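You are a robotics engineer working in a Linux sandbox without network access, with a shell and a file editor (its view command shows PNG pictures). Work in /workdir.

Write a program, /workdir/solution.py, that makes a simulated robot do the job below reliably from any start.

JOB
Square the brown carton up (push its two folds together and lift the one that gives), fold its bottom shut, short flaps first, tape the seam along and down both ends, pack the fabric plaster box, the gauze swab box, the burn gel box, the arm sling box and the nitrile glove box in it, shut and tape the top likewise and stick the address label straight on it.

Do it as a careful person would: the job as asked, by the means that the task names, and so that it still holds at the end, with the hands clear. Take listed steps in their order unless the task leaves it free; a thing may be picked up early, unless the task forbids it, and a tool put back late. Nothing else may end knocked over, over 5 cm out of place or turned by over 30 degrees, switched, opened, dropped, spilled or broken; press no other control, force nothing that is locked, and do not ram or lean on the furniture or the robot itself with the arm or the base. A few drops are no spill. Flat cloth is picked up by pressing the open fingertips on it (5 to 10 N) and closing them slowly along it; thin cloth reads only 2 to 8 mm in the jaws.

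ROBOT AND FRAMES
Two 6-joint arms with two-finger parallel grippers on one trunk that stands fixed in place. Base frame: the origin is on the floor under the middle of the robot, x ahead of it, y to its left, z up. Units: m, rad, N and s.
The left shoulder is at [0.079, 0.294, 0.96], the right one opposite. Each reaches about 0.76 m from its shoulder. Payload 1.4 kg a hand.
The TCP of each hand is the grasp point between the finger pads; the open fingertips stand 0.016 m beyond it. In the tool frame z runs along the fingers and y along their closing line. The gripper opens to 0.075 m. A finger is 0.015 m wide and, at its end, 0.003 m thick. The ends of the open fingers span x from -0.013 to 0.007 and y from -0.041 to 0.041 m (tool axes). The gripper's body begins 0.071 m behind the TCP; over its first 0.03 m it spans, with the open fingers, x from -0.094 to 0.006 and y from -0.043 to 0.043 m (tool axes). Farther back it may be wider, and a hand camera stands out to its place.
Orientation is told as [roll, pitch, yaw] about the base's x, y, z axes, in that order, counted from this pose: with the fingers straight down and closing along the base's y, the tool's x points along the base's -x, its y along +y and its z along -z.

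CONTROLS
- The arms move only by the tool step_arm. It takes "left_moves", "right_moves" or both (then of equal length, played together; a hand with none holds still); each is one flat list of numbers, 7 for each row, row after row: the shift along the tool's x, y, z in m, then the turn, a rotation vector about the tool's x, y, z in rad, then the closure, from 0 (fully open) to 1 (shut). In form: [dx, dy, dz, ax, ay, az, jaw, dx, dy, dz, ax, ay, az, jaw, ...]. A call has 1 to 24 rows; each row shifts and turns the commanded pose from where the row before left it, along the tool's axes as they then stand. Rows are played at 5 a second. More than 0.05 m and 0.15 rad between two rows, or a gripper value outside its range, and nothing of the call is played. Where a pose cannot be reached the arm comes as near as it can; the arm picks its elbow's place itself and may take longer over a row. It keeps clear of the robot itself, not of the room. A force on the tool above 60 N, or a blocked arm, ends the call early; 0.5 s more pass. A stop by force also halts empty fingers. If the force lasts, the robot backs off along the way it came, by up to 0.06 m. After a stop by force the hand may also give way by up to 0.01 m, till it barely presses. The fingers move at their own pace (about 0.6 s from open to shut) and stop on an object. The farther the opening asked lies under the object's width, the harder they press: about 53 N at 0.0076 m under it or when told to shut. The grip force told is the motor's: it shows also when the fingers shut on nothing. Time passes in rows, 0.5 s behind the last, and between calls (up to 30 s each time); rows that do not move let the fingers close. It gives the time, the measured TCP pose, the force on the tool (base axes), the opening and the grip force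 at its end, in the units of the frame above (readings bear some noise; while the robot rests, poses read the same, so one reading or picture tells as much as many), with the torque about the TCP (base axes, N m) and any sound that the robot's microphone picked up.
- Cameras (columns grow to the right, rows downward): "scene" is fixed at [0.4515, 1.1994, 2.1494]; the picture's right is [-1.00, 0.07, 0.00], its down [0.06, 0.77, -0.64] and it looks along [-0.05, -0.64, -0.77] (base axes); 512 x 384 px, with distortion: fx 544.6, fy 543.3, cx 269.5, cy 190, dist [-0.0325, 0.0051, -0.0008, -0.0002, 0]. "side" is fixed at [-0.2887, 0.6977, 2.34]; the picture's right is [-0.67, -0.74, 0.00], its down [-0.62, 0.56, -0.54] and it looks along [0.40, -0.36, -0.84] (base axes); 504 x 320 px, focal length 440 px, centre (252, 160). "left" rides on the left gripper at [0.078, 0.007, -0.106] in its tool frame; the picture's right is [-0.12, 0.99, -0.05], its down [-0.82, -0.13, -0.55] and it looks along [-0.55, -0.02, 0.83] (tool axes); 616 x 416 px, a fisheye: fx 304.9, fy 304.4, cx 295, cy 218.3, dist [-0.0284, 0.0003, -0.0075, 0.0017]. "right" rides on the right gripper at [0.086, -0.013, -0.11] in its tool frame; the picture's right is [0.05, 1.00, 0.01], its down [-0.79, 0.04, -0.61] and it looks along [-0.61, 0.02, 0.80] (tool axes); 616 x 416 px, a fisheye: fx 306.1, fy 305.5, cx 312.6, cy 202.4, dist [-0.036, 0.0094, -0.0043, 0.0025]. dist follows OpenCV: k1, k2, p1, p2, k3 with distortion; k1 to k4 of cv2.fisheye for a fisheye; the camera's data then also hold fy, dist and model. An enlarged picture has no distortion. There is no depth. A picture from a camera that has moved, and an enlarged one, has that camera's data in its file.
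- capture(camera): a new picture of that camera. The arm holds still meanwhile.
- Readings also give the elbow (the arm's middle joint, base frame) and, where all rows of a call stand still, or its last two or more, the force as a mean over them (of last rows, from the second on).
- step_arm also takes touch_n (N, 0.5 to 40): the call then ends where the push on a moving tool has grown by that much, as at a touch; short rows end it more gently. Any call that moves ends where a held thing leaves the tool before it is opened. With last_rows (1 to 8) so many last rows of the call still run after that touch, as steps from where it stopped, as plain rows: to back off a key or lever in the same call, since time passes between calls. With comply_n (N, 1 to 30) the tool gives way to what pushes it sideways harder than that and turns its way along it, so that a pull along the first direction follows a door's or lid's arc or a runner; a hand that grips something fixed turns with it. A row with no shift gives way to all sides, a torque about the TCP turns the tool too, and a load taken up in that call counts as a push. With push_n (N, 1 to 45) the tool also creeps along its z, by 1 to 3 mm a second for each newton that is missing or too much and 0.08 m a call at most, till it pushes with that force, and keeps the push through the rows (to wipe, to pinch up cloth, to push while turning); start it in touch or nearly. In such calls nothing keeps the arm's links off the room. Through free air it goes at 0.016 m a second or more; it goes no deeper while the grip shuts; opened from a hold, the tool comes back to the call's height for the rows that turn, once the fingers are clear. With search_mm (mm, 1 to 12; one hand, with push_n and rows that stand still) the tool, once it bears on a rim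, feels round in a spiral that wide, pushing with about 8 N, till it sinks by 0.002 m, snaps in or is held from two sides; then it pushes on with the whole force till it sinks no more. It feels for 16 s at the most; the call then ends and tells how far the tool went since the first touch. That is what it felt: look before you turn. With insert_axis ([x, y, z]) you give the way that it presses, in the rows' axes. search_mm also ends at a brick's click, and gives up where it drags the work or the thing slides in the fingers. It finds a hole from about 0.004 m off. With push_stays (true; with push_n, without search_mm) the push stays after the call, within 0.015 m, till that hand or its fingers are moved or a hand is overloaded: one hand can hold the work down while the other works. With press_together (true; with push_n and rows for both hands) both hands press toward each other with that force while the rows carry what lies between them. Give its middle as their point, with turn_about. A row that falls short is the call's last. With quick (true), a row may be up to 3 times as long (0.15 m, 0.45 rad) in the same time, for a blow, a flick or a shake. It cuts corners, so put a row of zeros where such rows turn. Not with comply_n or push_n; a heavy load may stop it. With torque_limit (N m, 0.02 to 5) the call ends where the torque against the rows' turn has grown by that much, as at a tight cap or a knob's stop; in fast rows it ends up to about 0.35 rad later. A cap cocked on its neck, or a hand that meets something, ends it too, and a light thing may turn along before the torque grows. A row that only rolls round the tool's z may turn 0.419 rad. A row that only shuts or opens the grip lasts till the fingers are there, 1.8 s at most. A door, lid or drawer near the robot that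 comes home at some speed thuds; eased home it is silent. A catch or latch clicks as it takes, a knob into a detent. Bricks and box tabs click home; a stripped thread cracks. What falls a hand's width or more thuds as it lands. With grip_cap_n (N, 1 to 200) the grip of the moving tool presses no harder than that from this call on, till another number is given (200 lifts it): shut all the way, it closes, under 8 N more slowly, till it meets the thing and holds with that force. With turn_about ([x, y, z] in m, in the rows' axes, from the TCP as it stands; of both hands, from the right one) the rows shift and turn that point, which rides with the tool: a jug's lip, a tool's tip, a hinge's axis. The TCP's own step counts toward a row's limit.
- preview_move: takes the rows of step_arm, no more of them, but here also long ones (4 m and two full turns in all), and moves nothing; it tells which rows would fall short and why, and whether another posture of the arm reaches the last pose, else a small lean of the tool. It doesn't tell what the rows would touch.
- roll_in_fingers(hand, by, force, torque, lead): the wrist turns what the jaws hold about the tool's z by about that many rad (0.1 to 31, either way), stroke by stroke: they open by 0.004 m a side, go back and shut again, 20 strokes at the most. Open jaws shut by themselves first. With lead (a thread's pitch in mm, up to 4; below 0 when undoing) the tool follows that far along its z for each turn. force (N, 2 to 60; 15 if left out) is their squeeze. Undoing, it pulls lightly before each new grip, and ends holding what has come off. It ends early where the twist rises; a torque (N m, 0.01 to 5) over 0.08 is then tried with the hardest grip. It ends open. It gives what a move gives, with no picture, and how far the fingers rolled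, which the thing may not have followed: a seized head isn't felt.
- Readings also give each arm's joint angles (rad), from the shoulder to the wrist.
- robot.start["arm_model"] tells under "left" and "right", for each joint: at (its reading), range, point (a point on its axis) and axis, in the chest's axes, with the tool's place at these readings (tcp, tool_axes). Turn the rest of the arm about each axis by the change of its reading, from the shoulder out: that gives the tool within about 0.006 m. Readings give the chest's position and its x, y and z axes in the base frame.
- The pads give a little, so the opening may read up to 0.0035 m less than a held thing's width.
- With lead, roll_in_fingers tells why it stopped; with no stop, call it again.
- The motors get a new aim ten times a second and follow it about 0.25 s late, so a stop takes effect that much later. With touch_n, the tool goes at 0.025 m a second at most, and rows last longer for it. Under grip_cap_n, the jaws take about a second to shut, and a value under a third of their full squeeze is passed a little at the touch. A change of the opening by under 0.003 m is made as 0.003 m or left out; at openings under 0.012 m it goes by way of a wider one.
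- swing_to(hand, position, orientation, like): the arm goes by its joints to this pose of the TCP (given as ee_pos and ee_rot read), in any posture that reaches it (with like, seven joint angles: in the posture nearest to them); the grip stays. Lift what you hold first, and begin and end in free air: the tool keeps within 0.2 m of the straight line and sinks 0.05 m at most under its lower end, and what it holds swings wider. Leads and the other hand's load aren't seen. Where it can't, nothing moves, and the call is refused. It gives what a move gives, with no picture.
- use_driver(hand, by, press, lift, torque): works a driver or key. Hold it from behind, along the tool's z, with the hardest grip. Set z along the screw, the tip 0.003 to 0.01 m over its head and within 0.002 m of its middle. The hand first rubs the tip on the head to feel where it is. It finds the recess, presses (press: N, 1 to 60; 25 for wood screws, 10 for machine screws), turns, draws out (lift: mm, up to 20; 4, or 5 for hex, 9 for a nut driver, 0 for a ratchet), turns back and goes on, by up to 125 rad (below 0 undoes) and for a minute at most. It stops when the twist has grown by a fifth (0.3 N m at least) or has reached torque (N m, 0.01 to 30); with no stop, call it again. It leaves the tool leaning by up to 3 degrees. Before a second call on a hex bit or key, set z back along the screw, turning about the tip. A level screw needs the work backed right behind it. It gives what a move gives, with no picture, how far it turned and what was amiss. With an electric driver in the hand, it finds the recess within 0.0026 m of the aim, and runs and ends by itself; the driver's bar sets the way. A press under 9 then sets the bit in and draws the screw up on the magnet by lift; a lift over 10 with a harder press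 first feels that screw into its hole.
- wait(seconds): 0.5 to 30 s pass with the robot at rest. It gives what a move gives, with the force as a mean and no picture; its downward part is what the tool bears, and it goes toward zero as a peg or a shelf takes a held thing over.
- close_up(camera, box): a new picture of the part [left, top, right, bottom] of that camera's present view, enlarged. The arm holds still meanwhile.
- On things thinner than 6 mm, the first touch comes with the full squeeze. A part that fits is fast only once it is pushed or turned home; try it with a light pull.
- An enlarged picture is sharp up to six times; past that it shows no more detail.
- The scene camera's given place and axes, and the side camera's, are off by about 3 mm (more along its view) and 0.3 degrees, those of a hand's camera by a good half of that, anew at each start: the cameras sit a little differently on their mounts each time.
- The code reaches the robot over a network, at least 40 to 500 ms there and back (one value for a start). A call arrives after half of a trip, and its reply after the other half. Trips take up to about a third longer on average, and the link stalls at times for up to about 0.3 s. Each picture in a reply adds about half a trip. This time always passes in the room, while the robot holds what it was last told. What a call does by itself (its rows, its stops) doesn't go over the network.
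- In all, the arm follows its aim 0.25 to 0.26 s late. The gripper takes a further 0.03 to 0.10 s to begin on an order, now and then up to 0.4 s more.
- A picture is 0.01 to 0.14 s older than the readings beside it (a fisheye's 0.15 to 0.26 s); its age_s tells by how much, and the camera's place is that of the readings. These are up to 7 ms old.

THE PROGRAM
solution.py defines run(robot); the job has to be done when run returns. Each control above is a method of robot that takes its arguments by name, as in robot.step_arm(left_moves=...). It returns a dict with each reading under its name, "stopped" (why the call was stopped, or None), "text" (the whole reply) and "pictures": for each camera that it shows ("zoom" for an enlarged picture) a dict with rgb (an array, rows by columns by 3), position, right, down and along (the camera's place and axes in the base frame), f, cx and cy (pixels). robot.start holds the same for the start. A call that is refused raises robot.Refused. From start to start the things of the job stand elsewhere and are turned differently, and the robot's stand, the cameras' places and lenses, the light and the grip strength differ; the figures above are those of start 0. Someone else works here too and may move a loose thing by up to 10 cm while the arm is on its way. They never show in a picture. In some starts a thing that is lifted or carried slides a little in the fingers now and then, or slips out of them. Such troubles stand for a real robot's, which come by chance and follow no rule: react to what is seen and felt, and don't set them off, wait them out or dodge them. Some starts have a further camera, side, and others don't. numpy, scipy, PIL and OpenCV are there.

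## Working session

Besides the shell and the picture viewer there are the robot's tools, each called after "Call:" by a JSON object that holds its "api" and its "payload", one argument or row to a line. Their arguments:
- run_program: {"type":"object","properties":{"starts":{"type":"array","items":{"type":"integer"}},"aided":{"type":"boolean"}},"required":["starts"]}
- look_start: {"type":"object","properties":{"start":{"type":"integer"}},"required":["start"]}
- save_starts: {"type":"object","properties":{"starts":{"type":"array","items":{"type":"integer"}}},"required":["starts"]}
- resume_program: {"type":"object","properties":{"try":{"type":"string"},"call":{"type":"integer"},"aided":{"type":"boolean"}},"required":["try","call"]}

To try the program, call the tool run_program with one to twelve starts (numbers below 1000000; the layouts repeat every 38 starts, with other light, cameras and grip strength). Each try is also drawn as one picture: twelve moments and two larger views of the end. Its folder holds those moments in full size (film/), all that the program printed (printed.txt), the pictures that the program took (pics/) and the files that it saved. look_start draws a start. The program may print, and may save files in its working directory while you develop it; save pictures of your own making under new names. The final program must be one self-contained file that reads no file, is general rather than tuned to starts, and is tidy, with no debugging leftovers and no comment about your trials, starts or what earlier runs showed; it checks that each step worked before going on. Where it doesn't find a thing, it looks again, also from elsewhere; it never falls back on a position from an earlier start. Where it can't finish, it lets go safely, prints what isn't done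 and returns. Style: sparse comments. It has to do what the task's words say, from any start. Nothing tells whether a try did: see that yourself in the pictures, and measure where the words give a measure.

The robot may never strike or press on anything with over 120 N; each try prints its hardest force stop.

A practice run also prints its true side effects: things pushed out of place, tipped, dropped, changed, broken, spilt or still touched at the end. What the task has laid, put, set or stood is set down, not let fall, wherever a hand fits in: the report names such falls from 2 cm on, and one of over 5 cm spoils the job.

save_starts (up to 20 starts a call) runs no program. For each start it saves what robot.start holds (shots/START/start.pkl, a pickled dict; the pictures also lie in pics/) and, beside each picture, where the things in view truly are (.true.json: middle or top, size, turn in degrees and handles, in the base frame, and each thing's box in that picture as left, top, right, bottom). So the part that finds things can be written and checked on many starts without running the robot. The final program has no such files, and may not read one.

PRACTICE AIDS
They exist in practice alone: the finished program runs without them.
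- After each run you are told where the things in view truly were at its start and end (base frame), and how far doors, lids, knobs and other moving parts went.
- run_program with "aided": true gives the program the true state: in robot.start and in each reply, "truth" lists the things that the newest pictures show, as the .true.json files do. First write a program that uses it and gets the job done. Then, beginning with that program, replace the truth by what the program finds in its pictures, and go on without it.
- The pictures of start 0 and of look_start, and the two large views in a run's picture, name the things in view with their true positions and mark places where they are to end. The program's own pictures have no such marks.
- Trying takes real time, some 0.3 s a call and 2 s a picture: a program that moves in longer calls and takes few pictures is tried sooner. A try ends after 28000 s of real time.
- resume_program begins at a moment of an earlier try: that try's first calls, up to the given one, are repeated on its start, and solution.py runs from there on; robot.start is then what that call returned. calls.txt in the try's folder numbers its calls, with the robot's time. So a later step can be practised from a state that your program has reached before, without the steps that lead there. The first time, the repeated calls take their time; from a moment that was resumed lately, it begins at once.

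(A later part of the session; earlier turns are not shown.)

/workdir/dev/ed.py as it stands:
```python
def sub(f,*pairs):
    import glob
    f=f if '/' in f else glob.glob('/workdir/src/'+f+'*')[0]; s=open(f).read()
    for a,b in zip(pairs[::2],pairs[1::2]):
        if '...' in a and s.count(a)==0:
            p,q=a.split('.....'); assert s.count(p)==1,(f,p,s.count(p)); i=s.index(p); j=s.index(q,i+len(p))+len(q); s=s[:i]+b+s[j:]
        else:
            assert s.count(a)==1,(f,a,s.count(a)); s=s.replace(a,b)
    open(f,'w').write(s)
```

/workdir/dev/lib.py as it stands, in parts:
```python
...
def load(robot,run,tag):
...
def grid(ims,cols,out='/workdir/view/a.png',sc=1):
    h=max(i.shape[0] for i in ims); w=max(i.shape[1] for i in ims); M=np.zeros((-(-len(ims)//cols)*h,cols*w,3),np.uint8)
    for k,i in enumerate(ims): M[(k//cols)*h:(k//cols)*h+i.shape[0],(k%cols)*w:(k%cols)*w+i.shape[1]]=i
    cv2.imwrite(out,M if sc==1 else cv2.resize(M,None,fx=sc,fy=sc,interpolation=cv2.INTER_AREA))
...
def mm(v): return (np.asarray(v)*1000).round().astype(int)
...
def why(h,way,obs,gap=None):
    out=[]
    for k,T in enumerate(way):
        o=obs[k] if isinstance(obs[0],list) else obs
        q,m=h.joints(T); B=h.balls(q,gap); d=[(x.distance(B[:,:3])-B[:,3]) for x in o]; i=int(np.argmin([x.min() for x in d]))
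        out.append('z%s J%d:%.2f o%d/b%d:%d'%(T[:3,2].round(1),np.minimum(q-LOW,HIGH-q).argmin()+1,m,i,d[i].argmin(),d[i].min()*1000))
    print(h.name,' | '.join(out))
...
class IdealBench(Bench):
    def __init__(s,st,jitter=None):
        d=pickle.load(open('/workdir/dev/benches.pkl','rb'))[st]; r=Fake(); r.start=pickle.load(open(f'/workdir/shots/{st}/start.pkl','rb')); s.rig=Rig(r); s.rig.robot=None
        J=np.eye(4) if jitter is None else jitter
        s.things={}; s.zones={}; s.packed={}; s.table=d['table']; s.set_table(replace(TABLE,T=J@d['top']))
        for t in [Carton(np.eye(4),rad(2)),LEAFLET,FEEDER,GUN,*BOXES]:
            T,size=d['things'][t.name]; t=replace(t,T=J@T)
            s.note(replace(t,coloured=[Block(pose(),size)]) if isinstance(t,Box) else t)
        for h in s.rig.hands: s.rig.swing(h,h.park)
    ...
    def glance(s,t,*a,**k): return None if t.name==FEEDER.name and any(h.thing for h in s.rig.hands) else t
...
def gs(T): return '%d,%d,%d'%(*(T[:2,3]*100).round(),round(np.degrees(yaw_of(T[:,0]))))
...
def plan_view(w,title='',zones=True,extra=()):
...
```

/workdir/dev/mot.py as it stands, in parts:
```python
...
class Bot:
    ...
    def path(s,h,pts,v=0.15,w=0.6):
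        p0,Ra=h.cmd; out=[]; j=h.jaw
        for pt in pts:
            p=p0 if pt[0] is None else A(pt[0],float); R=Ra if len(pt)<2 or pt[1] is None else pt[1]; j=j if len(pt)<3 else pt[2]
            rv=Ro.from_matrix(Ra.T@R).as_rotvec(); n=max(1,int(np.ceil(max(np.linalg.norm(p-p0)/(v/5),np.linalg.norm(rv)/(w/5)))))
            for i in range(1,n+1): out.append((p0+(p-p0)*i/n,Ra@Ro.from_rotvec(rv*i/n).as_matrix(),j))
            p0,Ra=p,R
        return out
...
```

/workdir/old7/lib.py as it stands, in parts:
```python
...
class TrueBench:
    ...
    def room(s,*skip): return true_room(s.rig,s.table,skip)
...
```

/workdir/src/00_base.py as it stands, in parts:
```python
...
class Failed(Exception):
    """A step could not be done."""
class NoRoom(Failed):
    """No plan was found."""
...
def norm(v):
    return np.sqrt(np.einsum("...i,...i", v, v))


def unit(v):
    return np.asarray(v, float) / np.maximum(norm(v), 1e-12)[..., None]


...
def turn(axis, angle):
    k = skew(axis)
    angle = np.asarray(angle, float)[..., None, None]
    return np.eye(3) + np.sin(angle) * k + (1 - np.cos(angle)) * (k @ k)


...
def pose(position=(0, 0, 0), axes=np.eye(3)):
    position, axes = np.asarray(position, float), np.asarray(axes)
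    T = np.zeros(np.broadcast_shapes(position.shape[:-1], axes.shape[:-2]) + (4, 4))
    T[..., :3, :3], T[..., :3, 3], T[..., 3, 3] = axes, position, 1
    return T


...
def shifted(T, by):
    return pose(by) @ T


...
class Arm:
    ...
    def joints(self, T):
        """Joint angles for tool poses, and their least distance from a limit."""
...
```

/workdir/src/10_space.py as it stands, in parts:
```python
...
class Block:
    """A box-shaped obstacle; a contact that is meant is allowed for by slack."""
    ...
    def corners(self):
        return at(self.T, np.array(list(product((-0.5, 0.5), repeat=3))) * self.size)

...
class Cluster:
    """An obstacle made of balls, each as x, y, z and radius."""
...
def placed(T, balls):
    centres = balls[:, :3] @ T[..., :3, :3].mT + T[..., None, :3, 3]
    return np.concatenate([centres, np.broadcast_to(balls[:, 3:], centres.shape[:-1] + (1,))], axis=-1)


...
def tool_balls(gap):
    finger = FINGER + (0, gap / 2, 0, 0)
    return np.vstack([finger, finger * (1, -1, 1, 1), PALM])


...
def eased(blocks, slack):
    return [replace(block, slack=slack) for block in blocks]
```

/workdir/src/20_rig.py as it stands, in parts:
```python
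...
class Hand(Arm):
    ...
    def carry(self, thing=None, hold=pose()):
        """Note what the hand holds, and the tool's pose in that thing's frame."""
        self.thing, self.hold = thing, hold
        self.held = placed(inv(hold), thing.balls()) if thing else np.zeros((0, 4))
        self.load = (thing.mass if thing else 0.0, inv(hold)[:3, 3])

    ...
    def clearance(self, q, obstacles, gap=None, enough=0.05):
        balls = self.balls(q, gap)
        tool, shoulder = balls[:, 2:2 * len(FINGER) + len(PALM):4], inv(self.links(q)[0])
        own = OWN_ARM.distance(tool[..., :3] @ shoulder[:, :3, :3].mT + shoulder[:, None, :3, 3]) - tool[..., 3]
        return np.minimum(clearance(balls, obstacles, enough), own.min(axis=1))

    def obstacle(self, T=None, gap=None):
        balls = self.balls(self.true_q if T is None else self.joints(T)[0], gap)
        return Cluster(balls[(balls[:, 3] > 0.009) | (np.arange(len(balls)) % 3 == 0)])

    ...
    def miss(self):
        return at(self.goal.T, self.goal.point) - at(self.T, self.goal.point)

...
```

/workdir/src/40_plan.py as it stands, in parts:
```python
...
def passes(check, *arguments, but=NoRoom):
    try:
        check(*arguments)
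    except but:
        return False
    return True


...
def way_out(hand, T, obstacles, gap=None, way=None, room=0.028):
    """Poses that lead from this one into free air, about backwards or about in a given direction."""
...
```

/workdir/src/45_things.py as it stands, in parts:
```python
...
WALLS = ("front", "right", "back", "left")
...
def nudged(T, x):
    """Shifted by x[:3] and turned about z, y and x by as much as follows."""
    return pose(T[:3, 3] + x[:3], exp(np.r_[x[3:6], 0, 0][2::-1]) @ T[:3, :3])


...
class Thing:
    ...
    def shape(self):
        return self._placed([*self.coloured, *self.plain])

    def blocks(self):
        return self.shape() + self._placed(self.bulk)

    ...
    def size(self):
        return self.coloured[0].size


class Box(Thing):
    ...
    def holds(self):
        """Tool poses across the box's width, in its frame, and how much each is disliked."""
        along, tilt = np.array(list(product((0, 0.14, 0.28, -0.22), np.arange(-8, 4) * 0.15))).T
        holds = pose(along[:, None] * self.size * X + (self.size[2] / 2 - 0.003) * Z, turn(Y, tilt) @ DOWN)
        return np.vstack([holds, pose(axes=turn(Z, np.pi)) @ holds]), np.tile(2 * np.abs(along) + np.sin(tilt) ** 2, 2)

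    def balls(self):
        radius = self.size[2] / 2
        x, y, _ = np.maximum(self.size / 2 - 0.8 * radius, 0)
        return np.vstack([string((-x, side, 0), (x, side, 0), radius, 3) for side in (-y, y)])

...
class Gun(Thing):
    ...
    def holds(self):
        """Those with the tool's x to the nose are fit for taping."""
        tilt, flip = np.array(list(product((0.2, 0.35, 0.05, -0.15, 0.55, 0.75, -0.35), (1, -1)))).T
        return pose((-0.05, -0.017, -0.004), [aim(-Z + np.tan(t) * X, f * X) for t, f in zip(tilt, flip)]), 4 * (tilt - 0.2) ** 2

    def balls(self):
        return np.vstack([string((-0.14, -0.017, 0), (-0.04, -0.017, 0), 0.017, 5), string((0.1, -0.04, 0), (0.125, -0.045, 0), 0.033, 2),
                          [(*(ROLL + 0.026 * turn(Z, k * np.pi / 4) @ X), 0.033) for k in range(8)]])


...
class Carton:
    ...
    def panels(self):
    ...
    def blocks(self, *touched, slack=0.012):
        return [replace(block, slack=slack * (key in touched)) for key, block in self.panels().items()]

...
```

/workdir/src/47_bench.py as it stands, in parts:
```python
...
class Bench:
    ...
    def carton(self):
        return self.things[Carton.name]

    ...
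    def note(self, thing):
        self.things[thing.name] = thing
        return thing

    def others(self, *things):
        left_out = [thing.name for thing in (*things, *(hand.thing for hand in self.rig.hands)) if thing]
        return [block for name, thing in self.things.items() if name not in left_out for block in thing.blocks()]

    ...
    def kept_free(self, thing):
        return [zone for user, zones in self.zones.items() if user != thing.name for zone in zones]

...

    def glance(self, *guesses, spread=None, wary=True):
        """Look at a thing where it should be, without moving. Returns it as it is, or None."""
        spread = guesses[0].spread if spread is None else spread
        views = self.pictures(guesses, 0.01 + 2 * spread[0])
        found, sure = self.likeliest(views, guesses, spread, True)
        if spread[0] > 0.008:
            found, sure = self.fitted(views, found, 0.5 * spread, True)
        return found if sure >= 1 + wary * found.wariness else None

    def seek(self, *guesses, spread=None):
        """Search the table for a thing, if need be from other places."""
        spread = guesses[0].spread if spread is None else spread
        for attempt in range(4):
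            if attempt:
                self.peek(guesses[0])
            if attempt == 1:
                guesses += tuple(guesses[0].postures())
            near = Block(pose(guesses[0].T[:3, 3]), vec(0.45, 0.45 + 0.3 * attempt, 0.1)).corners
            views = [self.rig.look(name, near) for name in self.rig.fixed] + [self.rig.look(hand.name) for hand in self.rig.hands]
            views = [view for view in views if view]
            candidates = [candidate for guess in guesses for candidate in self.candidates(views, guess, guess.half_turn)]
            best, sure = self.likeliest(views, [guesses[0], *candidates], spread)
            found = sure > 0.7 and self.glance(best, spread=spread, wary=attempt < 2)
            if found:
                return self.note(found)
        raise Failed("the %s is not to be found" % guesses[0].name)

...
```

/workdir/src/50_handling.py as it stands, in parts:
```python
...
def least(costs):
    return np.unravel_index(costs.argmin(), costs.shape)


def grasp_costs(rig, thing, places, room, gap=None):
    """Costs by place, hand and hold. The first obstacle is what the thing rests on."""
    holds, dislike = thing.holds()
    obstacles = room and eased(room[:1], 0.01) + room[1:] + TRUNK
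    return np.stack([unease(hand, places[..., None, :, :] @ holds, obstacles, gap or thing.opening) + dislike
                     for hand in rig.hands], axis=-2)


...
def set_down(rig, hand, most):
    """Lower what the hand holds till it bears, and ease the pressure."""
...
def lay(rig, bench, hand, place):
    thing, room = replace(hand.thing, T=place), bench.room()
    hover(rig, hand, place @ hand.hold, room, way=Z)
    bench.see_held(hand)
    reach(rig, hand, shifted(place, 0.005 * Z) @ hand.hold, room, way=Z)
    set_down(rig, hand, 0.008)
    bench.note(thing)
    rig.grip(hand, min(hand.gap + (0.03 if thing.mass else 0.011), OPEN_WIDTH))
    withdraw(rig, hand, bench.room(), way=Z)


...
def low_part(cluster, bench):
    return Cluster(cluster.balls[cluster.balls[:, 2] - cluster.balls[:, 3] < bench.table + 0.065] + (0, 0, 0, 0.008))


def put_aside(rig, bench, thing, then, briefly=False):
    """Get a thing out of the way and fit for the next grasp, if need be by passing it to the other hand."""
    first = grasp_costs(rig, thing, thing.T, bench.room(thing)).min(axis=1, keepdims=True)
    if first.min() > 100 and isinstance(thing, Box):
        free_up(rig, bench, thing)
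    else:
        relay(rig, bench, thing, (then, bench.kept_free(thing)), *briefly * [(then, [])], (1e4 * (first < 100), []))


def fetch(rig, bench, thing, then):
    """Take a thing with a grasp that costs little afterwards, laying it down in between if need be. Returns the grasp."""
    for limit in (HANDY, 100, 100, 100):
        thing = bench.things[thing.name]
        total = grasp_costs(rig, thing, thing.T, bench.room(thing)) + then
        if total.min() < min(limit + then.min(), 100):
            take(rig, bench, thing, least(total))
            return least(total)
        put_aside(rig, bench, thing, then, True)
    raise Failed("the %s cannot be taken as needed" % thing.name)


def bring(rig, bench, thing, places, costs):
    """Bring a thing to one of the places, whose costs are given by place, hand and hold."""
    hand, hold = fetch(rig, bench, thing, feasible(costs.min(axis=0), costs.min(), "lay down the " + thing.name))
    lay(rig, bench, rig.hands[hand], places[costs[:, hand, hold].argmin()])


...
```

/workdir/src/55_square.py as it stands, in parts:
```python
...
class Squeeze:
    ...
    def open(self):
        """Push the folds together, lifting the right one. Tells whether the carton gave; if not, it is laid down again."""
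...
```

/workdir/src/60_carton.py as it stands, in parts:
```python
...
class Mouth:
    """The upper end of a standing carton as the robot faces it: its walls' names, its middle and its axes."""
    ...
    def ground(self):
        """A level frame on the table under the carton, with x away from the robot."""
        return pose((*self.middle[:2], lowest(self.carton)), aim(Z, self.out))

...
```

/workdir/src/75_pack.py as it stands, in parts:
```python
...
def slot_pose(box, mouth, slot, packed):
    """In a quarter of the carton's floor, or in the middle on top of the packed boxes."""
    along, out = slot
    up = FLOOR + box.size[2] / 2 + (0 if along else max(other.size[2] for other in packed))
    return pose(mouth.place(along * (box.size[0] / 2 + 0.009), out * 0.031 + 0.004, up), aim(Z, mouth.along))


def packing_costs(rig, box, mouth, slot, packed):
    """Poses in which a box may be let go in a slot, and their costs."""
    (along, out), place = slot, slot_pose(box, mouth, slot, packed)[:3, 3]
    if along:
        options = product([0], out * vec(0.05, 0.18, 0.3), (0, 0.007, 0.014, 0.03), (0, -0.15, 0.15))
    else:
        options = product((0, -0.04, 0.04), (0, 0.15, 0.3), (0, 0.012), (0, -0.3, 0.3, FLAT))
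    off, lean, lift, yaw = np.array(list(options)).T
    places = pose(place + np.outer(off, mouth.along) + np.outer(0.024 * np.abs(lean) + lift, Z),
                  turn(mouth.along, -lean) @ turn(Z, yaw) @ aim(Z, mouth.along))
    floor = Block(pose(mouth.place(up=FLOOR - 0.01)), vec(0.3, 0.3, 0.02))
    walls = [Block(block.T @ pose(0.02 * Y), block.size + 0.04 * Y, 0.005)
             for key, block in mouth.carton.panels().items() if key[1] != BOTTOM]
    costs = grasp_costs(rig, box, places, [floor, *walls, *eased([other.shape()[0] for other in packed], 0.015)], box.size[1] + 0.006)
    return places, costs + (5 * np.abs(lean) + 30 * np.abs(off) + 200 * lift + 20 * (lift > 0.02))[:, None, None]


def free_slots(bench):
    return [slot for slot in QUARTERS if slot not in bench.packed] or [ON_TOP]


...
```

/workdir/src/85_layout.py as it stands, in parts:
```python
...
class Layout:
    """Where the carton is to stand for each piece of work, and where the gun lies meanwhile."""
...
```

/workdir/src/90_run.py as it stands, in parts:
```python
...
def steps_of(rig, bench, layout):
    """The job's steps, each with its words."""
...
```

```bash
cd /workdir && dev/who 129_start133 623 626 130; dev/who 129_start133 677 684 130; dev/who 129_start133 708 716 150; grep -n "def why" -A12 dev/lib.py | cut -c1-260; cat dev/solt; cat > dev/t1.py <<'EOF'
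from lib import *
b,w,lay=load(None,'129_start123','17')
f=pickle.load(open('/workdir/runs/129_start123/fit/767.pkl','rb'))[-1]; print(gs(w.gun.T),gs(f.T),f.T[2,2]); w.note(f)
print(grasp_costs(b,f,f.T,[w.top]).min(),grasp_costs(b,f,f.T,w.room(f)).min())
ims=[plan_view(w,'123')]
for r,k in (('129_start123','12'),('129_start133','12'),('129_start133','14')):
    b,w,lay=load(None,r,k); ims.append(plan_view(w,r+k,False,[x.shape()[0] for x in w.packed.values()]))
grid(ims,2,'/workdir/view/a.png')
EOF
dev/py t1.py; sed -n 60,110p src/10_space.py
```

```text
623 travel:149 l[364 -124 927] g52.8 F[-0.7 2. 4.2] e[-7 3 -9]
624 reach:181 l[361 -147 827] g52.8 F[-0.8 2.5 7.6] e[-16 19 -30]
625 set_down:67 l[366 -151 835] g52.8 F[-1.6 3.1 5.4] e[-5 4 -8]
626 lay:77 l[366 -151 835] g64.0 F[-1.6 3.1 5.5] e[-5 4 -8]
677 travel:149 l[406 -128 957] g49.0 F[0.2 0.1 -0.9] e[-8 2 -9]
678 reach:181 l[422 -137 787] g49.0 F[0.3 -0.3 -1.2] e[-7 5 -8]
679 reach:182 l[419 -136 784] g49.0 F[0. 0.1 -0.7] e[-3 4 -5]
680 reach:182 l[420 -135 783] g49.0 F[1.3 -0.6 -0.9] e[-5 3 -3]
681 reach:182 l[420 -135 783] g49.0 F[2.6 -1.7 -1.5] e[-5 3 -3]
682 set_down:65 l[420 -135 782] g49.0 F[1.4 -0.6 0. ] e[-5 3 -7]
683 set_down:65 l[420 -135 782] g49.0 F[0.6 0.2 1.2] e[-5 3 -11]
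684 set_down:67 l[418 -132 783] g49.0 F[-0.2 0.7 0.5] e[3 -3 0]
708 travel:149 l[330 -16 983] g50.9 F[-0.2 0.5 -0.9] e[-7 2 -4]
709 reach:181 l[361 -80 838] g50.9 F[-1.6 1.6 1.8] e[-7 4 -2]
710 reach:182 l[361 -87 844] g50.9 F[-1.1 1.2 -0.5] e[-7 12 -8]
711 reach:182 l[357 -80 844] g50.9 F[-1. 0.7 -0.4] e[-2 5 -8]
712 reach:182 l[355 -79 847] g50.9 F[-1.6 0.5 2.7] e[-1 3 -11]
713 set_down:67 l[356 -81 854] g50.9 F[-1.9 1.2 2.5] e[-1 2 -8]
714 lay:77 l[356 -81 855] g61.8 F[-2.8 2. 3.9] e[-1 2 -8]
715 lay:77 l[356 -81 855] g61.8 F[-2.8 2. 3.9] e[-1 2 -8]
716 withdraw:187 left hand OOR: row 1 (row 1: joint 4 at its end (1 is at the shoulder); short by 0.014 m and 0.017 rad) l[356 -79 856] g61.8 F[-2.8 2
154:def why(h,way,obs,gap=None):
155-    out=[]
156-    for k,T in enumerate(way):
157-        o=obs[k] if isinstance(obs[0],list) else obs
158-        q,m=h.joints(T); B=h.balls(q,gap); d=[(x.distance(B[:,:3])-B[:,3]) for x in o]; i=int(np.argmin([x.min() for x in d]))
159-        out.append('z%s J%d:%.2f o%d/b%d:%d'%(T[:3,2].round(1),np.minimum(q-LOW,HIGH-q).argmin()+1,m,i,d[i].argmin(),d[i].min()*1000))
160-    print(h.name,' | '.join(out))
161-def look_from(b,h,eye,p,obs):
162-    cams=pose(eye,aim(p-eye,Z)@turn(Z,np.arange(24)*np.pi/12)); T=cams@inv(h.mount)
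163-    cost=unease(h,T,obs+TRUNK+[b.other(h).obstacle()],None)
164-    if cost.min()<100: travel(b,h,T[cost.argmin()],obs); return True
165-    print('  cannot look from',eye)
166-def small(v,w=400): return cv2.resize((255*(v.rgb[...,::-1]/255.)**.6).astype(np.uint8),(w,int(w*.72)),interpolation=cv2.INTER_AREA)
#!/bin/sh
# usage: solt 'main args' 'trace args'
printf 'import os,sys\nfor k in ("OMP_NUM_THREADS","OPENBLAS_NUM_THREADS"): os.environ[k]="1"\nsys.path.insert(0,"/workdir/dev")\nfrom main import *\nimport main as M\ndef run(robot):\n    M.persist=lambda b,w,s:s(); trace(%s); main(robot,%s)\n    if lib.TR: untrace()\n' "$2" "$1" > /workdir/solution.py
cd /tmp && python3 /workdir/solution.py && echo import ok
49,-47,60 59,-52,77 1.0
10000.0 10000.0
        rays, balls = points.reshape(-1, 3) - eye, self.balls[:, :3] - eye
        along = np.float32(unit(rays)) @ np.float32(balls).T
        grazing = np.sqrt(np.maximum(norm(balls) ** 2 - (self.balls[:, 3] + 0.005) ** 2, 0.03 ** 2))
        met = (along > np.float32(grazing)) & (along < np.float32(norm(rays))[:, None])
        return met.any(axis=1).reshape(points.shape[:-1])


def string(start, end, radius, count):
    return np.linspace(vec(*start, radius), vec(*end, radius), count)


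def placed(T, balls):
    centres = balls[:, :3] @ T[..., :3, :3].mT + T[..., None, :3, 3]
    return np.concatenate([centres, np.broadcast_to(balls[:, 3:], centres.shape[:-1] + (1,))], axis=-1)


# z, thickness and the x of the back edge
SECTIONS = ((0.0145, 0.003, -0.008), (0.009, 0.004, -0.014), (0.003, 0.005, -0.019), (-0.004, 0.007, -0.025),
            (-0.012, 0.011, -0.032), (-0.022, 0.015, -0.039), (-0.033, 0.019, -0.05), (-0.046, 0.023, -0.072),
            (-0.06, 0.026, -0.098))
FINGER = np.vstack([string((back + t / 2, t / 2, z), (0.007 - t / 2, t / 2, z), t / 2, 4) for z, t, back in SECTIONS])
PALM = np.vstack([string((-0.088, y, -0.083), (-0.005, y, -0.083), 0.015, 5) for y in (-0.033, 0, 0.033)]
                 + [string((-0.044, 0, -0.11), (-0.044, 0, -0.18), 0.036, 3),
                    string((0.005, 0, -0.128), (0.065, 0, -0.122), 0.011, 8), [(0.087, 0, -0.118, 0.026)]])
LIMBS = (string((0, 0, 0.09), (0, 0, UPPER), 0.05, 4),
         np.vstack([string((-0.057, -0.028, 0.018), (-0.057, 0.028, 0.018), 0.058, 2),
                    np.linspace((-0.06, 0, 0.09, 0.041), (-0.06, 0, 0.246, 0.051), 5)]),
         np.vstack([string((-0.04, 0, WRIST), (-0.075, 0, WRIST), 0.036, 2), [(-0.055, 0, 0.03, 0.036)]]))
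OWN_ARM = Cluster(string((0, 0, 0), (0, 0, UPPER), 0.05, 7))


def tool_balls(gap):
    finger = FINGER + (0, gap / 2, 0, 0)
    return np.vstack([finger, finger * (1, -1, 1, 1), PALM])


def clearance(balls, obstacles, enough=0.05):
    """Least distance between each set of balls and the obstacles."""
    least = np.full(len(balls), enough)
    leaders = np.arange(balls.shape[1]) // 6 * 6
    reach = np.maximum.reduceat(norm(balls[..., :3] - balls[:, leaders, :3]) + balls[..., 3], leaders[::6], axis=1)
    for obstacle in obstacles:
        near = obstacle.distance(balls[:, ::6, :3]) - reach < least[:, None]
        if near.any():
            sets, which = np.nonzero(near[:, leaders // 6])
            np.minimum.at(least, sets, obstacle.distance(balls[sets, which, :3]) - balls[sets, which, 3])
    return least


def eased(blocks, slack):
    return [replace(block, slack=slack) for block in blocks]
```

View /workdir/view/a.png

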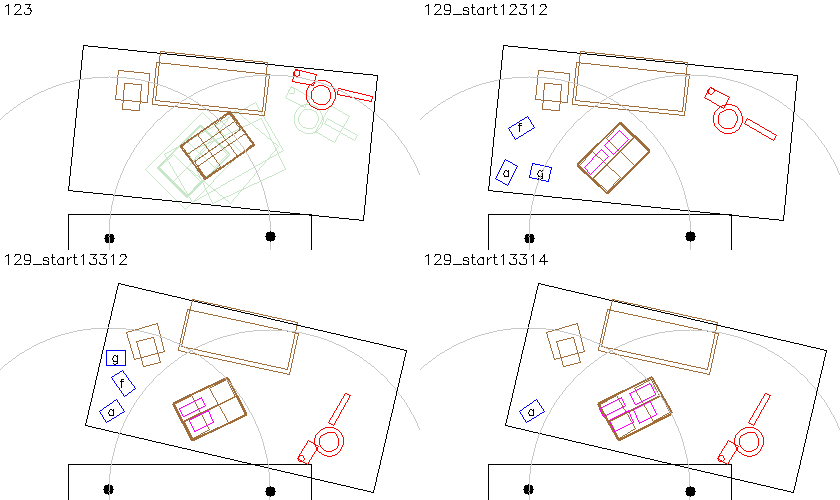

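```bash
cd /workdir && cat > dev/t1.py <<'EOF'
from lib import *
for r,k in (('129_start123','12'),('129_start133','12'),('129_start133','13'),('129_start133','14')):
    b,w,lay=load(None,r,k); mouth=Mouth(w.carton); plans=[]
    for box in w.boxes:
        first=grasp_costs(b,box,box.T,w.room(box))
        for slot in free_slots(w):
            places,costs=packing_costs(b,box,mouth,slot,w.packed.values())
            plans.append((np.min(np.minimum(first,HANDY)+costs)+20*(first.min()>100)+100*box.size[1],box,places,costs,slot,first))
    c,box,places,costs,slot,first=min(plans,key=lambda p:p[0])
    tot=np.minimum(first,HANDY)+costs; i,hn,ho=least(tot); h=b.hands[hn]
    print(r,k,gs(mouth.ground()),list(w.packed),box.name,slot,'cost by hand',costs.min(axis=(0,2)).round(1),'chosen',h.name,costs[i,hn,ho].round(1),'lift',mm(places[i][2,3]-slot_pose(box,mouth,slot,w.packed.values())[2,3]))
    h.carry(box,box.holds()[0][ho]); h.gap=box.size[1]; room=w.room()+TRUNK
    way=way_out(h,places[i]@h.hold,room,None,Z); why(h,way[::2],room)
    print('  trunk',mm(h.clearance(h.joints(np.array(way))[0],TRUNK)), 'offs',np.degrees(h.offset).round(1))
print([(i+3,k) for i,k in enumerate(w.carton.panels())], len(tool_balls(0)),len(h.held))
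EOF
W=400 dev/py t1.py
```

```text
129_start123 12 36,-1,45 [(1, 1), (-1, 1)] gauze swab box (-1, -1) cost by hand [2.3 4.1] chosen left 3.2 lift 4
left z[ 0.2 -0.4 -0.9] J4:1.18 o14/b98:0 | z[ 0.2 -0.4 -0.9] J4:1.12 o14/b98:0 | z[ 0.2 -0.4 -0.9] J4:1.03 o14/b98:3 | z[ 0.2 -0.4 -0.9] J4:0.90 o14/b98:12 | z[ 0.2 -0.4 -0.9] J4:0.85 o8/b102:21 | z[ 0.2 -0.4 -0.9] J4:0.79 o8/b102:30
  trunk [50 50 50 50 50 50 50 50 50 50 50] offs [ 0.7  0.1 -0.3  1.   1.6  0. ]
129_start133 12 36,-7,26 [(1, 1), (1, -1)] gauze swab box (-1, -1) cost by hand [2.4 5.5] chosen left 3.5 lift 4
left z[ 0.1 -0.4 -0.9] J4:0.72 o14/b98:-1 | z[ 0.1 -0.4 -0.9] J4:0.68 o14/b98:-1 | z[ 0.1 -0.4 -0.9] J4:0.59 o14/b98:1 | z[ 0.1 -0.4 -0.9] J4:0.45 o8/b64:11 | z[ 0.1 -0.4 -0.9] J4:0.40 o8/b102:20 | z[ 0.1 -0.4 -0.9] J4:0.40 o11/b104:29
  trunk [50 50 50 50 50 50 50 50 50 50 50] offs [ 0.1 -0.3 -0.5  1.   0.6 -1. ]
129_start133 13 35,-8,26 [(1, 1), (1, -1), (-1, -1)] fabric plaster box (-1, 1) cost by hand [2.9 3.8] chosen left 2.9 lift 4
left z[ 0.5 -0.5 -0.7] J2:1.23 o7/b103:2 | z[ 0.5 -0.5 -0.7] J2:1.26 o12/b98:6 | z[ 0.5 -0.5 -0.7] J2:1.23 o14/b98:6 | z[ 0.5 -0.5 -0.7] J2:1.17 o14/b98:8 | z[ 0.5 -0.5 -0.7] J4:1.11 o14/b98:7 | z[ 0.5 -0.5 -0.7] J4:1.04 o14/b98:7 | z[ 0.5 -0.5 -0.7] J4:0.99 o8/b102:12 | z[ 0.5 -0.5 -0.7] J4:1.02 o14/b98:26
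  trunk [50 50 50 50 50 50 50 50 50 50 50 50 50 50 50 50] offs [ 0.1 -0.3 -0.5  1.   0.6 -1. ]
129_start133 14 36,-9,27 [(1, 1), (1, -1), (-1, -1), (-1, 1)] arm sling box (0, 0) cost by hand [2.5 0.6] chosen left 6.9 lift 16
left z[ 0.1  0.1 -1. ] J4:0.10 o14/b98:2 | z[ 0.1  0.1 -1. ] J4:0.03 o11/b68:23 | z[ 0.1  0.1 -1. ] J4:0.04 o14/b104:21 | z[ 0.1  0.1 -1. ] J4:0.05 o14/b104:7 | z[ 0.1  0.1 -1. ] J4:0.04 o14/b104:-5 | z[ 0.1  0.1 -1. ] J4:0.04 o14/b104:4 | z[ 0.1  0.  -1. ] J4:0.04 o14/b103:25
  trunk [37 36 33 36 38 46 48 50 50 50 50 50 50 50] offs [ 0.1 -0.3 -0.5  1.   0.6 -1. ]
[(3, 'front'), (4, ('front', -1)), (5, ('front', 1)), (6, 'right'), (7, ('right', -1)), (8, ('right', 1)), (9, 'back'), (10, ('back', -1)), (11, ('back', 1)), (12, 'left'), (13, ('left', -1)), (14, ('left', 1))] 99 6
```

```bash
cd /workdir; sed -n 1,72p src/45_things.py; sed -n 119,150p src/45_things.py; cat src/80_label.py; grep -h "label f" runs/12[5-9]*/log.txt | cut -c1-120
```

```text
# ---------------------------------------------------------------- the things

CARD = 0.003
LENGTH, WIDTH, FLAP = 0.22, 0.15, 0.076
HALF, HALF_WIDTH = 0.1135, 0.0785
LONG_PIVOT, SHORT_PIVOT = 0.0505, 0.047
WALLS = ("front", "right", "back", "left")
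BOTTOM, TOP = -1, 1
FLAPS = list(product(WALLS, (BOTTOM, TOP)))
FLAT = np.pi / 2

BROWN = Colour((0.15, -0.24), (0.33, -0.52), 0.05)
WHITE = Colour((-0.01, -0.02), (0.04, -0.07), 0.05, 5.0)
RED = Colour((0.48, -0.03), (1.15, -0.09), 0.14)


def nudged(T, x):
    """Shifted by x[:3] and turned about z, y and x by as much as follows."""
    return pose(T[:3, 3] + x[:3], exp(np.r_[x[3:6], 0, 0][2::-1]) @ T[:3, :3])


def doubt(place, shear=0.02, bottom=0.03, top=0.03):
    """How far a carton may be from where it is thought to be, and its flaps from their angles."""
    return vec(place, place, 0.001, 7 * place, shear, *[bottom, top] * 4)


def lowest(thing):
    return min(block.corners[:, 2].min() for block in thing.blocks())


def resting(thing, T, height):
    thing = replace(thing, T=T)
    return replace(thing, T=shifted(T, (height - lowest(thing)) * Z))


@dataclass
class Thing:
    """A rigid thing: the parts that have its colour, its other parts with clear edges, and the rest of its bulk."""
    name: str
    colour: Colour
    coloured: list
    plain: list = ()
    bulk: list = ()
    T: np.ndarray = field(default_factory=pose)
    mass: float = 0.0
    spread, enough, needed, ample, wariness = vec(0.006, 0.006, 0.0007, 0.08), 0.27, 0.27, 0.54, 0.0

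    def _placed(self, parts):
        return [replace(part, T=self.T @ part.T) for part in parts]

    def painted(self):
        return self._placed(self.coloured)

    def shape(self):
        return self._placed([*self.coloured, *self.plain])

    def blocks(self):
        return self.shape() + self._placed(self.bulk)

    def varied(self, x):
        return replace(self, T=nudged(self.T, x))

    def postures(self):
        """How else it may lie after a mishap."""
        return []

    @property
    def size(self):
        return self.coloured[0].size



@dataclass
class Carton:
    """x runs from the left wall to the right one, y to the front wall, z to the top; shear is 90 degrees when square."""
    T: np.ndarray
    shear: float = np.pi / 2
    folds: dict = field(default_factory=dict)
    colour: Colour = BROWN
    taped: frozenset = frozenset()
    name, half_turn, enough, needed, ample, wariness = "carton", np.pi / 2, 0.33, 0.33, 0.39, 0.15

    @property
    def play(self):
        """How far it may shear by itself: a tube with no flap folded creeps."""
        return 0.07 if self.shear > 0.5 and max(self.folds.values(), default=0) < 0.9 else 0.02

    @property
    def spread(self):
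        return doubt(0.006, self.play)

    def wall(self, name):
        """A frame in the wall's middle with y outward and z to the top, and the wall's length."""
        slant = WIDTH * vec(np.cos(self.shear), -np.sin(self.shear), 0)
        corners = vec(-LENGTH / 2, WIDTH / 2, 0) + np.array([0 * X, LENGTH * X, LENGTH * X + slant, slant, 0 * X])
        a, b = corners[WALLS.index(name):][:2]
        return self.T @ pose((a + b) / 2, aim(Z, b - a)) @ pose((0, 0.002, 0)), norm(b - a)

    def flap(self, name, end, fold=None):
        """A frame in the middle of the flap's crease with y out of its outer face and z to its free edge."""
        T, length = self.wall(name)
        fold = self.folds.get((name, end), 0) if fold is None else fold


# ---------------------------------------------------------------- the label

LABEL_PITCH = 0.35


def label_over(place, hold, up, back=0.0):
    """The tool's pose that holds the label over its place, far end down."""
    return shifted(turned(place @ hold, at(place, hold[:3, 3]), place[:3, 1], LABEL_PITCH), up * Z - back * place[:3, 0])


def pressing_pose(hand, bench, spots, obstacles=()):
    """One pose for shut fingertips that suits all the spots on the carton's top."""
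    mouth, axes = Mouth(bench.carton), facing(-Z, 0.9)
    around = [*bench.room(Carton), *TRUNK, *mouth.carton.blocks(*mouth.flaps()), *obstacles]
    cost = sum(unease(hand, touching(spot, axes), around, 0) for spot in spots) + 3 * axes[:, 2, 2]
    return feasible(axes[cost.argmin()], cost.min(), "press the label on")


def plan_label(rig, bench):
    """The hand, its hold, how far it bends the label's free end up, and the label's place: lengthwise in the middle of a long flap."""
    mouth, feeder = Mouth(bench.carton), bench.things[FEEDER.name]
    places = [pose(mouth.place(0, out), aim(Z, way * mouth.along)) for out, way in product((-0.039, 0.039), (-1, 1))]
    over = np.array([label_over(place, pose(-0.045 * X), 0.012) @ pose(0.045 * X) for place in places])
    pitches = vec(0.1, 0.25, 0.4, 0.55)
    bends = turned(pose(), -0.016 * X, Y, pitches)
    taking = sum(grasp_costs(rig, LABEL, feeder.T @ pose(off) @ bends, bench.room(FEEDER) + eased(feeder.blocks()[1:], 0.008))
                 for off in (0 * X, -0.035 * X, vec(-0.05, 0, 0.04))) / 3
    taking = np.where(taking > 33, 1e4, taking + 6 * pitches[:, None, None] ** 2)
    costs = grasp_costs(rig, LABEL, over, bench.room(), 0.008) + taking.min(axis=0)
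    k, hand, hold = feasible(least(costs), costs.min(), "take the label")
    return rig.hands[hand], LABEL.holds()[0][hold], bends[taking[:, hand, hold].argmin()], places[k]


def take_label(rig, bench):
    feeder, carton = bench.things[FEEDER.name], bench.find(bench.carton)
    hand, hold, bend, place = plan_label(rig, bench)
    bench.label = inv(carton.T) @ place
    make_way(rig, rig.other(hand), bench.room())
    travel(rig, hand, feeder.T @ pose((-0.035, 0, 0.06)) @ bend @ hold, bench.room(), LABEL.opening)
    T = bench.confirm(feeder).T
    rig.go(hand, T @ pose(-0.035 * X) @ bend @ hold, T @ bend @ hold, speed=0.05)
    rig.settle(hand, 0.001)
    rig.grip(hand, 0)
    hand.carry(replace(LABEL, T=T), inv(T @ bend) @ hand.T)
    rig.go(hand, *T @ pose([(-0.015, 0, 0.012), (-0.05, 0, 0.04), (-0.055, 0, 0.08)]) @ bend @ hold, speed=0.025)
    if bench.glance(feeder):
        hand.carry()
        raise Failed("the label did not come off the feeder")


def pin_label(rig, bench, hand, spot):
    T = touching(spot, pressing_pose(hand, bench, [spot], [rig.other(hand).obstacle()]))
    reach(rig, hand, shifted(T, 0.015 * Z), bench.room(), 0, way=Z)
    rig.go(hand, Aim(T, 0, -6 * Z), speed=0.03, rest=2)


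def stick_label(rig, bench):
    """Lay the label on, far end first. The other hand pins it there while the fingers come off its glue."""
    hand, other = sorted(rig.hands, key=lambda hand: hand.thing is None)
    if not hand.thing:
        return
    travel(rig, hand, label_over(bench.carton.T @ bench.label, hand.hold, 0.08, -0.017), bench.room())
    place, hold = bench.find(bench.carton).T @ bench.label, hand.hold
    rig.go(hand, label_over(place, hold, 0.06, -0.017), speed=0.04)
    rig.settle(hand)
    rig.go(hand, *[label_over(place, hold, *step) for step in ((0.05, -0.017), (0.03, -0.006), (0.012, -0.001))], speed=0.02)
    hand.carry()
    passes(pin_label, rig, bench, other, at(place, 0.02 * X), but=Failed)
    rig.grip(hand, 0.008)
    rig.go(hand, label_over(place, hold, 0.012, 0.015), label_over(place, hold, 0.015, 0.04), speed=0.02)
    withdraw(rig, hand, bench.room(), way=Z - place[:3, 0])
    rig.go(other, other.goal.T, shifted(other.goal.T, 0.015 * Z), speed=0.04)
    withdraw(rig, other, bench.room() + [hand.obstacle()], way=Z + place[:3, 0])


def press_label(rig, bench):
    """Dab the label down all over; wiping would drag the carton along."""
    place = bench.carton.T @ bench.label
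    spots = at(place, [(x, y, 0) for x, y in ((0, 0), (-0.032, 0), (-0.036, 0.02), (-0.036, -0.02), (0.036, -0.02), (0.036, 0.02))])
    hand = min(rig.hands, key=lambda hand: norm(hand.base - place[:3, 3]))
    stand_clear(rig, bench)
    poses = touching(spots, pressing_pose(hand, bench, spots[2:]))
    reach(rig, hand, shifted(poses[0], 0.015 * Z), bench.room(), 0, way=Z)
    for T in poses:
        rig.go(hand, shifted(T, 0.012 * Z), T, *[Aim(T, 0, -9 * Z)] * 3, T, shifted(T, 0.012 * Z), speed=0.04)
    withdraw(rig, hand, bench.room(), way=Z)
    stand_clear(rig, bench)
    place = bench.find(bench.carton).T @ bench.label
    label = bench.glance(replace(LABEL, T=shifted(place, 0.0015 * Z)))
    if not label or apart(label.T, place)[1] > rad(6):
        raise Failed("the label is not seen to lie straight on the carton")
1074 SEE label f confirm:179<take_label:42 scle 66/98 d 0,0,0/-1 ERR [-3 -1 -3]/0 tilt0
1082 SEE label f take_label:48 scle 42/35 d -2,2,0/0 ERR [ 55  12 -74]/0 tilt31
1102 SEE label f confirm:179<take_label:42 scle 39/38 d -2,0,0/0 ERR [68  8 71]/-24 tilt180
1108 SEE label f take_label:48 scle 41/40 d -2,1,0/0 ERR [68  9 71]/-24 tilt180
1128 SEE label f confirm:179<take_label:42 scle 38/37 d 0,-1,0/0 ERR [68  7 70]/-24 tilt180
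1136 SEE label f take_label:48 scle 41/40 d -1,1,0/0 ERR [68  9 71]/-24 tilt180
1156 SEE label f confirm:179<take_label:42 scle 38/37 d 0,0,0/0 ERR [68  7 70]/-24 tilt180
1164 SEE label f take_label:48 scle 41/41 d 0,2,0/0 ERR [68  9 71]/-24 tilt180
1184 SEE label f confirm:179<take_label:42 scle 39/37 d 0,0,0/0 ERR [68  8 70]/-24 tilt180
1192 SEE label f take_label:48 scle 41/41 d 0,2,0/0 ERR [68  9 70]/-24 tilt180
868 SEE label f confirm:179<take_label:42 scsi 73/95 d 0,0,0/0 ERR [-5 -1  1]/0 tilt0
876 SEE label f take_label:48 scle 32/61 d -8,3,0/1 ERR [ 40 -15 -71]/0 tilt16
896 SEE label f confirm:179<take_label:42 scsi 36/57 d 0,0,0/0 ERR [ 34 -26 -41]/-31 tilt90
904 MISS label f take_label:48 scle 26/64 d -4,5,0/0 ERR [ 73 -16 -59]/17 tilt92
986 SEE label f confirm:179<take_label:42 scsi 67/99 d 1,0,0/0 ERR [-3  0  1]/0 tilt0
991 MISS label f take_label:48 scsi 39/13 d 1,0,0/0 ERR [ 58  -3 -66]/0 tilt32
975 SEE label f confirm:179<take_label:42 scsi 61/96 d 0,0,0/0 ERR [-6  0 -1]/0 tilt0
983 MISS label f take_label:48 scsi 38/18 d 1,1,0/0 ERR [ 50  14 -66]/0 tilt24
997 SEE label f confirm:179<take_label:42 sisc 58/96 d 1,0,0/1 ERR [-8  0 -3]/0 tilt0
1005 MISS label f take_label:48 scsi 35/12 d 1,0,0/1 ERR [ 51  11 -74]/0 tilt31
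```

```bash
cd /workdir && grep -n "^GUN\|^ROLL" -A4 src/45_things.py | cut -c1-200; cat > /tmp/e.py <<'EOF'
import sys; sys.path.insert(0,'/workdir/dev')
from ed import sub
sub('47','spread=None, wary=True):','spread=None, wariness=None):','sure >= 1 + wary * found.wariness else','sure >= 1 + (found.wariness if wariness is None else wariness) else',
'wary=attempt < 2)','wariness=None if attempt < 2 else 0)')
sub('80','if bench.glance(feeder):','if bench.glance(feeder, wariness=0.9):')
sub('75','block.size + 0.04 * Y, 0.005)','block.size + 0.04 * Y, 0.005 * (key in WALLS))',
'''    return places, costs + (5''','''    costs += np.minimum(grasp_costs(rig, box, shifted(places, 0.07 * Z), []) - box.holds()[1], 8)
    return places, costs + (5''')
sub('50','''    set_down(rig, hand, 0.008)
    bench.note(thing)''','''    if hand.miss[2] < -0.032:
        raise Failed("something keeps the %s from its place" % thing.name)
    set_down(rig, hand, 0.02)
    bench.note(thing)''',
'''def draw_nearer(rig, bench, box):.....out of reach" % box.name)''','''def draw_nearer(rig, bench, thing):
    """Slide a thing towards the shoulder, pressing as far back on it as can be reached, so that it does not tip."""
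    shoulder = min((hand.base for hand in rig.hands), key=lambda base: norm(base - thing.top))
    steps = turn(Z, vec(0, 0.4, -0.4, 0.8, -0.8)) @ unit((shoulder - thing.top) * (1, 1, 0)) * vec(0.1, 0.07, 0.04)[:, None, None]
    steps = steps.reshape(-1, 3)
    swept = np.concatenate([placed(shifted(thing.T, share * steps), thing.balls()) for share in (0.5, 1)], axis=1)
    step = steps[clearance(swept, bench.others(thing), 0.025).argmax()]
    for back in thing.size[1] * vec(0.22, 0, -0.2):
        if passes(shove, rig, bench, thing, thing.top - back * unit(step), step, 4 + 14 * thing.mass, 1.15):
            return
    raise NoRoom("the %s is out of reach" % thing.name)''',
'''def free_up(rig, bench, box):.....    draw_nearer(rig, bench, box)
''','''def free_up(rig, bench, thing):
    """Move a neighbour that keeps the hands from a thing, or else draw the thing out."""
    for other in (*bench.boxes, bench.gun):
        costs = grasp_costs(rig, thing, thing.T, bench.room(thing, other))
        hand, hold = least(costs)
        needed = rig.hands[hand].obstacle(thing.T @ thing.holds()[0][hold], OPEN_WIDTH)
        if costs.min() < 100 and passes(relay, rig, bench, other, (0, bench.kept_free(other) + [low_part(needed, bench)])):
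            return
    draw_nearer(rig, bench, thing)
''','if first.min() > 100 and isinstance(thing, Box):','if first.min() > 100:',
'for limit in (HANDY, 100, 100, 100):','for limit in (HANDY, 100, 100, 100, 100):')
sub('45','''    @property
    def size(self):
        return self.coloured[0].size
''','''    @property
    def size(self):
        return self.coloured[0].size

    @property
    def top(self):
        """The middle of the upper face of its biggest part."""
        part = max(self.shape(), key=lambda part: part.size.prod())
        return vec(*part.T[:2, 3], part.corners[:, 2].max())
''')
EOF
python3 /tmp/e.py; grep -n "set_down(" src/*.py | cut -c1-120; cat > dev/t1.py <<'EOF'
from lib import *
b,w,lay_=load(None,'129_start123','17')
f=pickle.load(open('/workdir/runs/129_start123/fit/767.pkl','rb'))[-1]; w.note(f); w.__class__=IdealBench; print(f.top,w.table)
n=b.n
for k,(words,step) in list(enumerate(steps_of(b,w,lay_)))[17:18]:
    step(); print(words,gs(w.gun.T),b.n-n,NOTES)
w=IdealBench(8); b=w.rig; g=[x for x in w.boxes if x.name[0]=='g'][0]; w.note(replace(g,T=shifted(g.T,(vec(.607,-.406,0)-g.T[:3,3])*(1,1,0))))
lay_=Layout(b,w); ims=[plan_view(w)]
for k,(words,step) in list(enumerate(steps_of(b,w,lay_)))[:3]:
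    step(); ims.append(plan_view(w))
grid(ims,2,'/workdir/view/a.png')
EOF
time dev/py t1.py
```

```text
224:ROLL, ROLLER, ROLLER_RADIUS = vec(0.0355, 0.01, 0), vec(0.1415, -0.049, 0), 0.012
225-FOR_TAPING = [0, 4]
226-TAPING_GRASPS = np.full((2, 14), 25.0)
227-TAPING_GRASPS[1, FOR_TAPING] = 1, 0
228:GUN = Gun("tape gun", RED, [Block(pose((-0.0875, -0.017, 0.001)), vec(0.127, 0.021, 0.029)), Drum(pose(ROLL + 0.006 * Z), vec(0.072, 0.072, 0.036))],
229-          [Drum(pose(ROLL), vec(0.107, 0.107, 0.048)), Drum(pose(ROLLER - 0.002 * Z), vec(0.023, 0.023, 0.052))],
230-          [Block(pose((0.11, -0.039, -0.002)), vec(0.08, 0.044, 0.054))], mass=0.48)
231-LABEL = Label("address label", WHITE, [Block(pose(), vec(0.096, 0.064, 0))])
232-FEEDER = Label("label feeder", WHITE, LABEL.coloured, [Block(pose((0.039, 0, -0.038)), vec(0.106, 0.118, 0.073))])
src/50_handling.py:59:def set_down(rig, hand, most):
src/50_handling.py:77:    set_down(rig, hand, 0.02)
src/60_carton.py:192:    set_down(rig, hand, 0.016)
[ 0.592 -0.485  0.805] 0.7524010045292353
tape the top 50,-49,77 97 []
Traceback (most recent call last):
  File "/workdir/dev/t1.py", line 8, in <module>
    lay_=Layout(b,w); ims=[plan_view(w)]
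  File "/workdir/src/85_layout.py", line 26, in __init__
    self.place_gun(bench.boxes)
  File "/workdir/src/85_layout.py", line 103, in place_gun
    self.rest = feasible(place, cost, "turn the tape gun round")
  File "/workdir/src/40_plan.py", line 83, in feasible
    raise NoRoom("there is no room to " + what)
lib.NoRoom: there is no room to turn the tape gun round
real	0m16.232s
user	0m15.769s
sys	0m0.249s
```

```bash
cd /workdir && cat > dev/t1.py <<'EOF'
from lib import *
w=IdealBench(8); b=w.rig; g=[x for x in w.boxes if x.name[0]=='g'][0]; w.note(replace(g,T=shifted(g.T,(vec(.607,-.406,0)-g.T[:3,3])*(1,1,0))))
try: lay_=Layout(b,w)
except NoRoom: pass
print(grasp_costs(b,w.gun,w.gun.T,w.room(GUN,Carton)).min(),grasp_costs(b,w.gun,w.gun.T,w.room(GUN,Carton,*BOXES)).min())
print({x.name[0]:grasp_costs(b,x,x.T,w.room(x)).min().round(1) for x in w.boxes})
grid([plan_view(w)],1,'/workdir/view/a.png')
EOF
time dev/py t1.py
```

```text
111.76574870115228 0.20882466945600836
{'n': np.float64(0.1), 'a': np.float64(0.1), 'b': np.float64(0.1), 'f': np.float64(0.8), 'g': np.float64(10000.0)}
real	0m10.691s
user	0m10.411s
sys	0m0.231s
```

```bash
cd /workdir && cat > /tmp/e.py <<'EOF'
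import sys; sys.path.insert(0,'/workdir/dev')
from ed import sub
sub('45','''    def holds(self):
        """Those with the tool's x''','''    @property
    def finger_room(self):
        return Block(self.T @ pose((-0.05, -0.017, 0)), vec(0.08, 0.11, 0.05))

    def holds(self):
        """Those with the tool's x''')
sub('50','''    step = steps[clearance(swept, bench.others(thing), 0.025).argmax()]
''','''
    def costs():
        clear = clearance(swept, bench.others(thing) + [bench.gun.finger_room] * isinstance(thing, Box), 0.02)
        taking = grasp_costs(rig, thing, shifted(thing.T, steps), bench.room(thing)).min(axis=(1, 2))
        return np.minimum(taking, 10) + 200 * (0.02 - clear) + 20 * (clear < 0) + 20 * norm(steps - steps[0])

    lane = [Cluster(swept[0] + (0, 0, 0, 0.025))]
    for other in bench.boxes:
        if other.name != thing.name and lies_in(other, lane) and costs().min() >= 10:
            passes(relay, rig, bench, other, (0, bench.kept_free(other) + lane + [bench.gun.finger_room]))
    step = steps[costs().argmin()]
''','''def grasp_costs(''','''def lies_in(thing, zones):
    return clearance(placed(thing.T[None], thing.balls()), zones)[0] < 0.004


def grasp_costs(''',
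'if clearance(placed(thing.T[None], thing.balls()), room[1:])[0] < 0:','if lies_in(thing, room[1:]):')
sub('85','self.rig, self.bench, self.home = rig, bench, None','self.rig, self.bench = rig, bench',
'bench.room(GUN, Carton))\n        place,','bench.room(GUN, Carton, *loose))\n        place,',
'''eased(replace(gun, T=place).blocks(), -0.012) + [Block(place @ pose((-0.05, -0.017, 0)), vec(0.08, 0.11, 0.05))]''','''eased(replace(gun, T=place).blocks(), -0.012) + [replace(gun, T=place).finger_room]''',
'''(clearance(placed(box.T[None], box.balls()), bench.kept_free(box))[0] < 0.004
                    or grasp_costs(rig, box, box.T, self.fixed + self.packing.carton.blocks()).min() > 100):''','''lies_in(box, bench.kept_free(box)) or grasp_costs(rig, box, box.T, self.fixed + self.packing.carton.blocks()).min() > 100:''',
'if clearance(placed(self.rest[None], GUN.balls()), bench.others(GUN))[0] < 0.005:','if lies_in(replace(GUN, T=self.rest), bench.others(GUN)):',
'''        costs = grasp_costs(rig, GUN, self.rest, bench.room(GUN)).....hand, self.rest)
''','''        bring(rig, bench, GUN, self.rest[None], grasp_costs(rig, GUN, self.rest[None], bench.room(GUN)))
''',
'''        rig, bench = self.rig, self.bench
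        offs =''','''        rig, bench, home = self.rig, self.bench, self.bench.homes[GUN.name]
        offs =''','nudged(self.home, off)','nudged(home, off)',
'''            home = eased(replace(GUN, T=self.home).blocks(), -0.01) + [Block(self.home @''','''            needed = eased(replace(GUN, T=home).blocks(), -0.01) + [Block(home @''','start), home)','start), needed)')
sub('47','self.lost, self.label = set(), None','self.homes, self.lost, self.label = {}, set(), None',
'''where it was" % thing.name)
''','''where it was" % thing.name)
        self.homes.setdefault(thing.name, found.T)
''')
EOF
python3 /tmp/e.py; grep -n "def load" -A14 dev/lib.py | cut -c1-240; sed -i 's/s.things={}; s.zones={};/s.homes={}; s.lost=set(); s.things={}; s.zones={};/' dev/lib.py
```

```text
80:def load(robot,run,tag):
81-    o=pickle.load(open(glob.glob(f'/workdir/runs/{run}*/ck_{tag}.pkl')[0],'rb')); o[0].robot=robot; o[0].heard=''
82-    if robot: o[0].take(robot.start)
83-    for h in o[0].hands: h.__dict__.setdefault('held',np.zeros((0,4)))
84-    if not hasattr(h,'park'): choose_parking(o[0],[])
85-    fix_cast(o[0])
86-    if len(o)>1:
87-        o[1].__dict__.setdefault('taped',set()); o[1].__dict__.setdefault('lost',set()); z=o[1].zones
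88-        if isinstance(z,list): o[1].zones={u:[b for a,b in z if a==u] for u,_ in z}
89-    return o if len(o)>1 else o[0]
90-def tpose(t): return pose(t['centre'],turn(Z,rad(t['yaw'])))
91-def wire(im,v,T,size,col=(0,255,255),sc=1):
92-    c=A(list(product((-.5,.5),repeat=3)))
93-    for i in range(8):
94-        for j in range(i):
```

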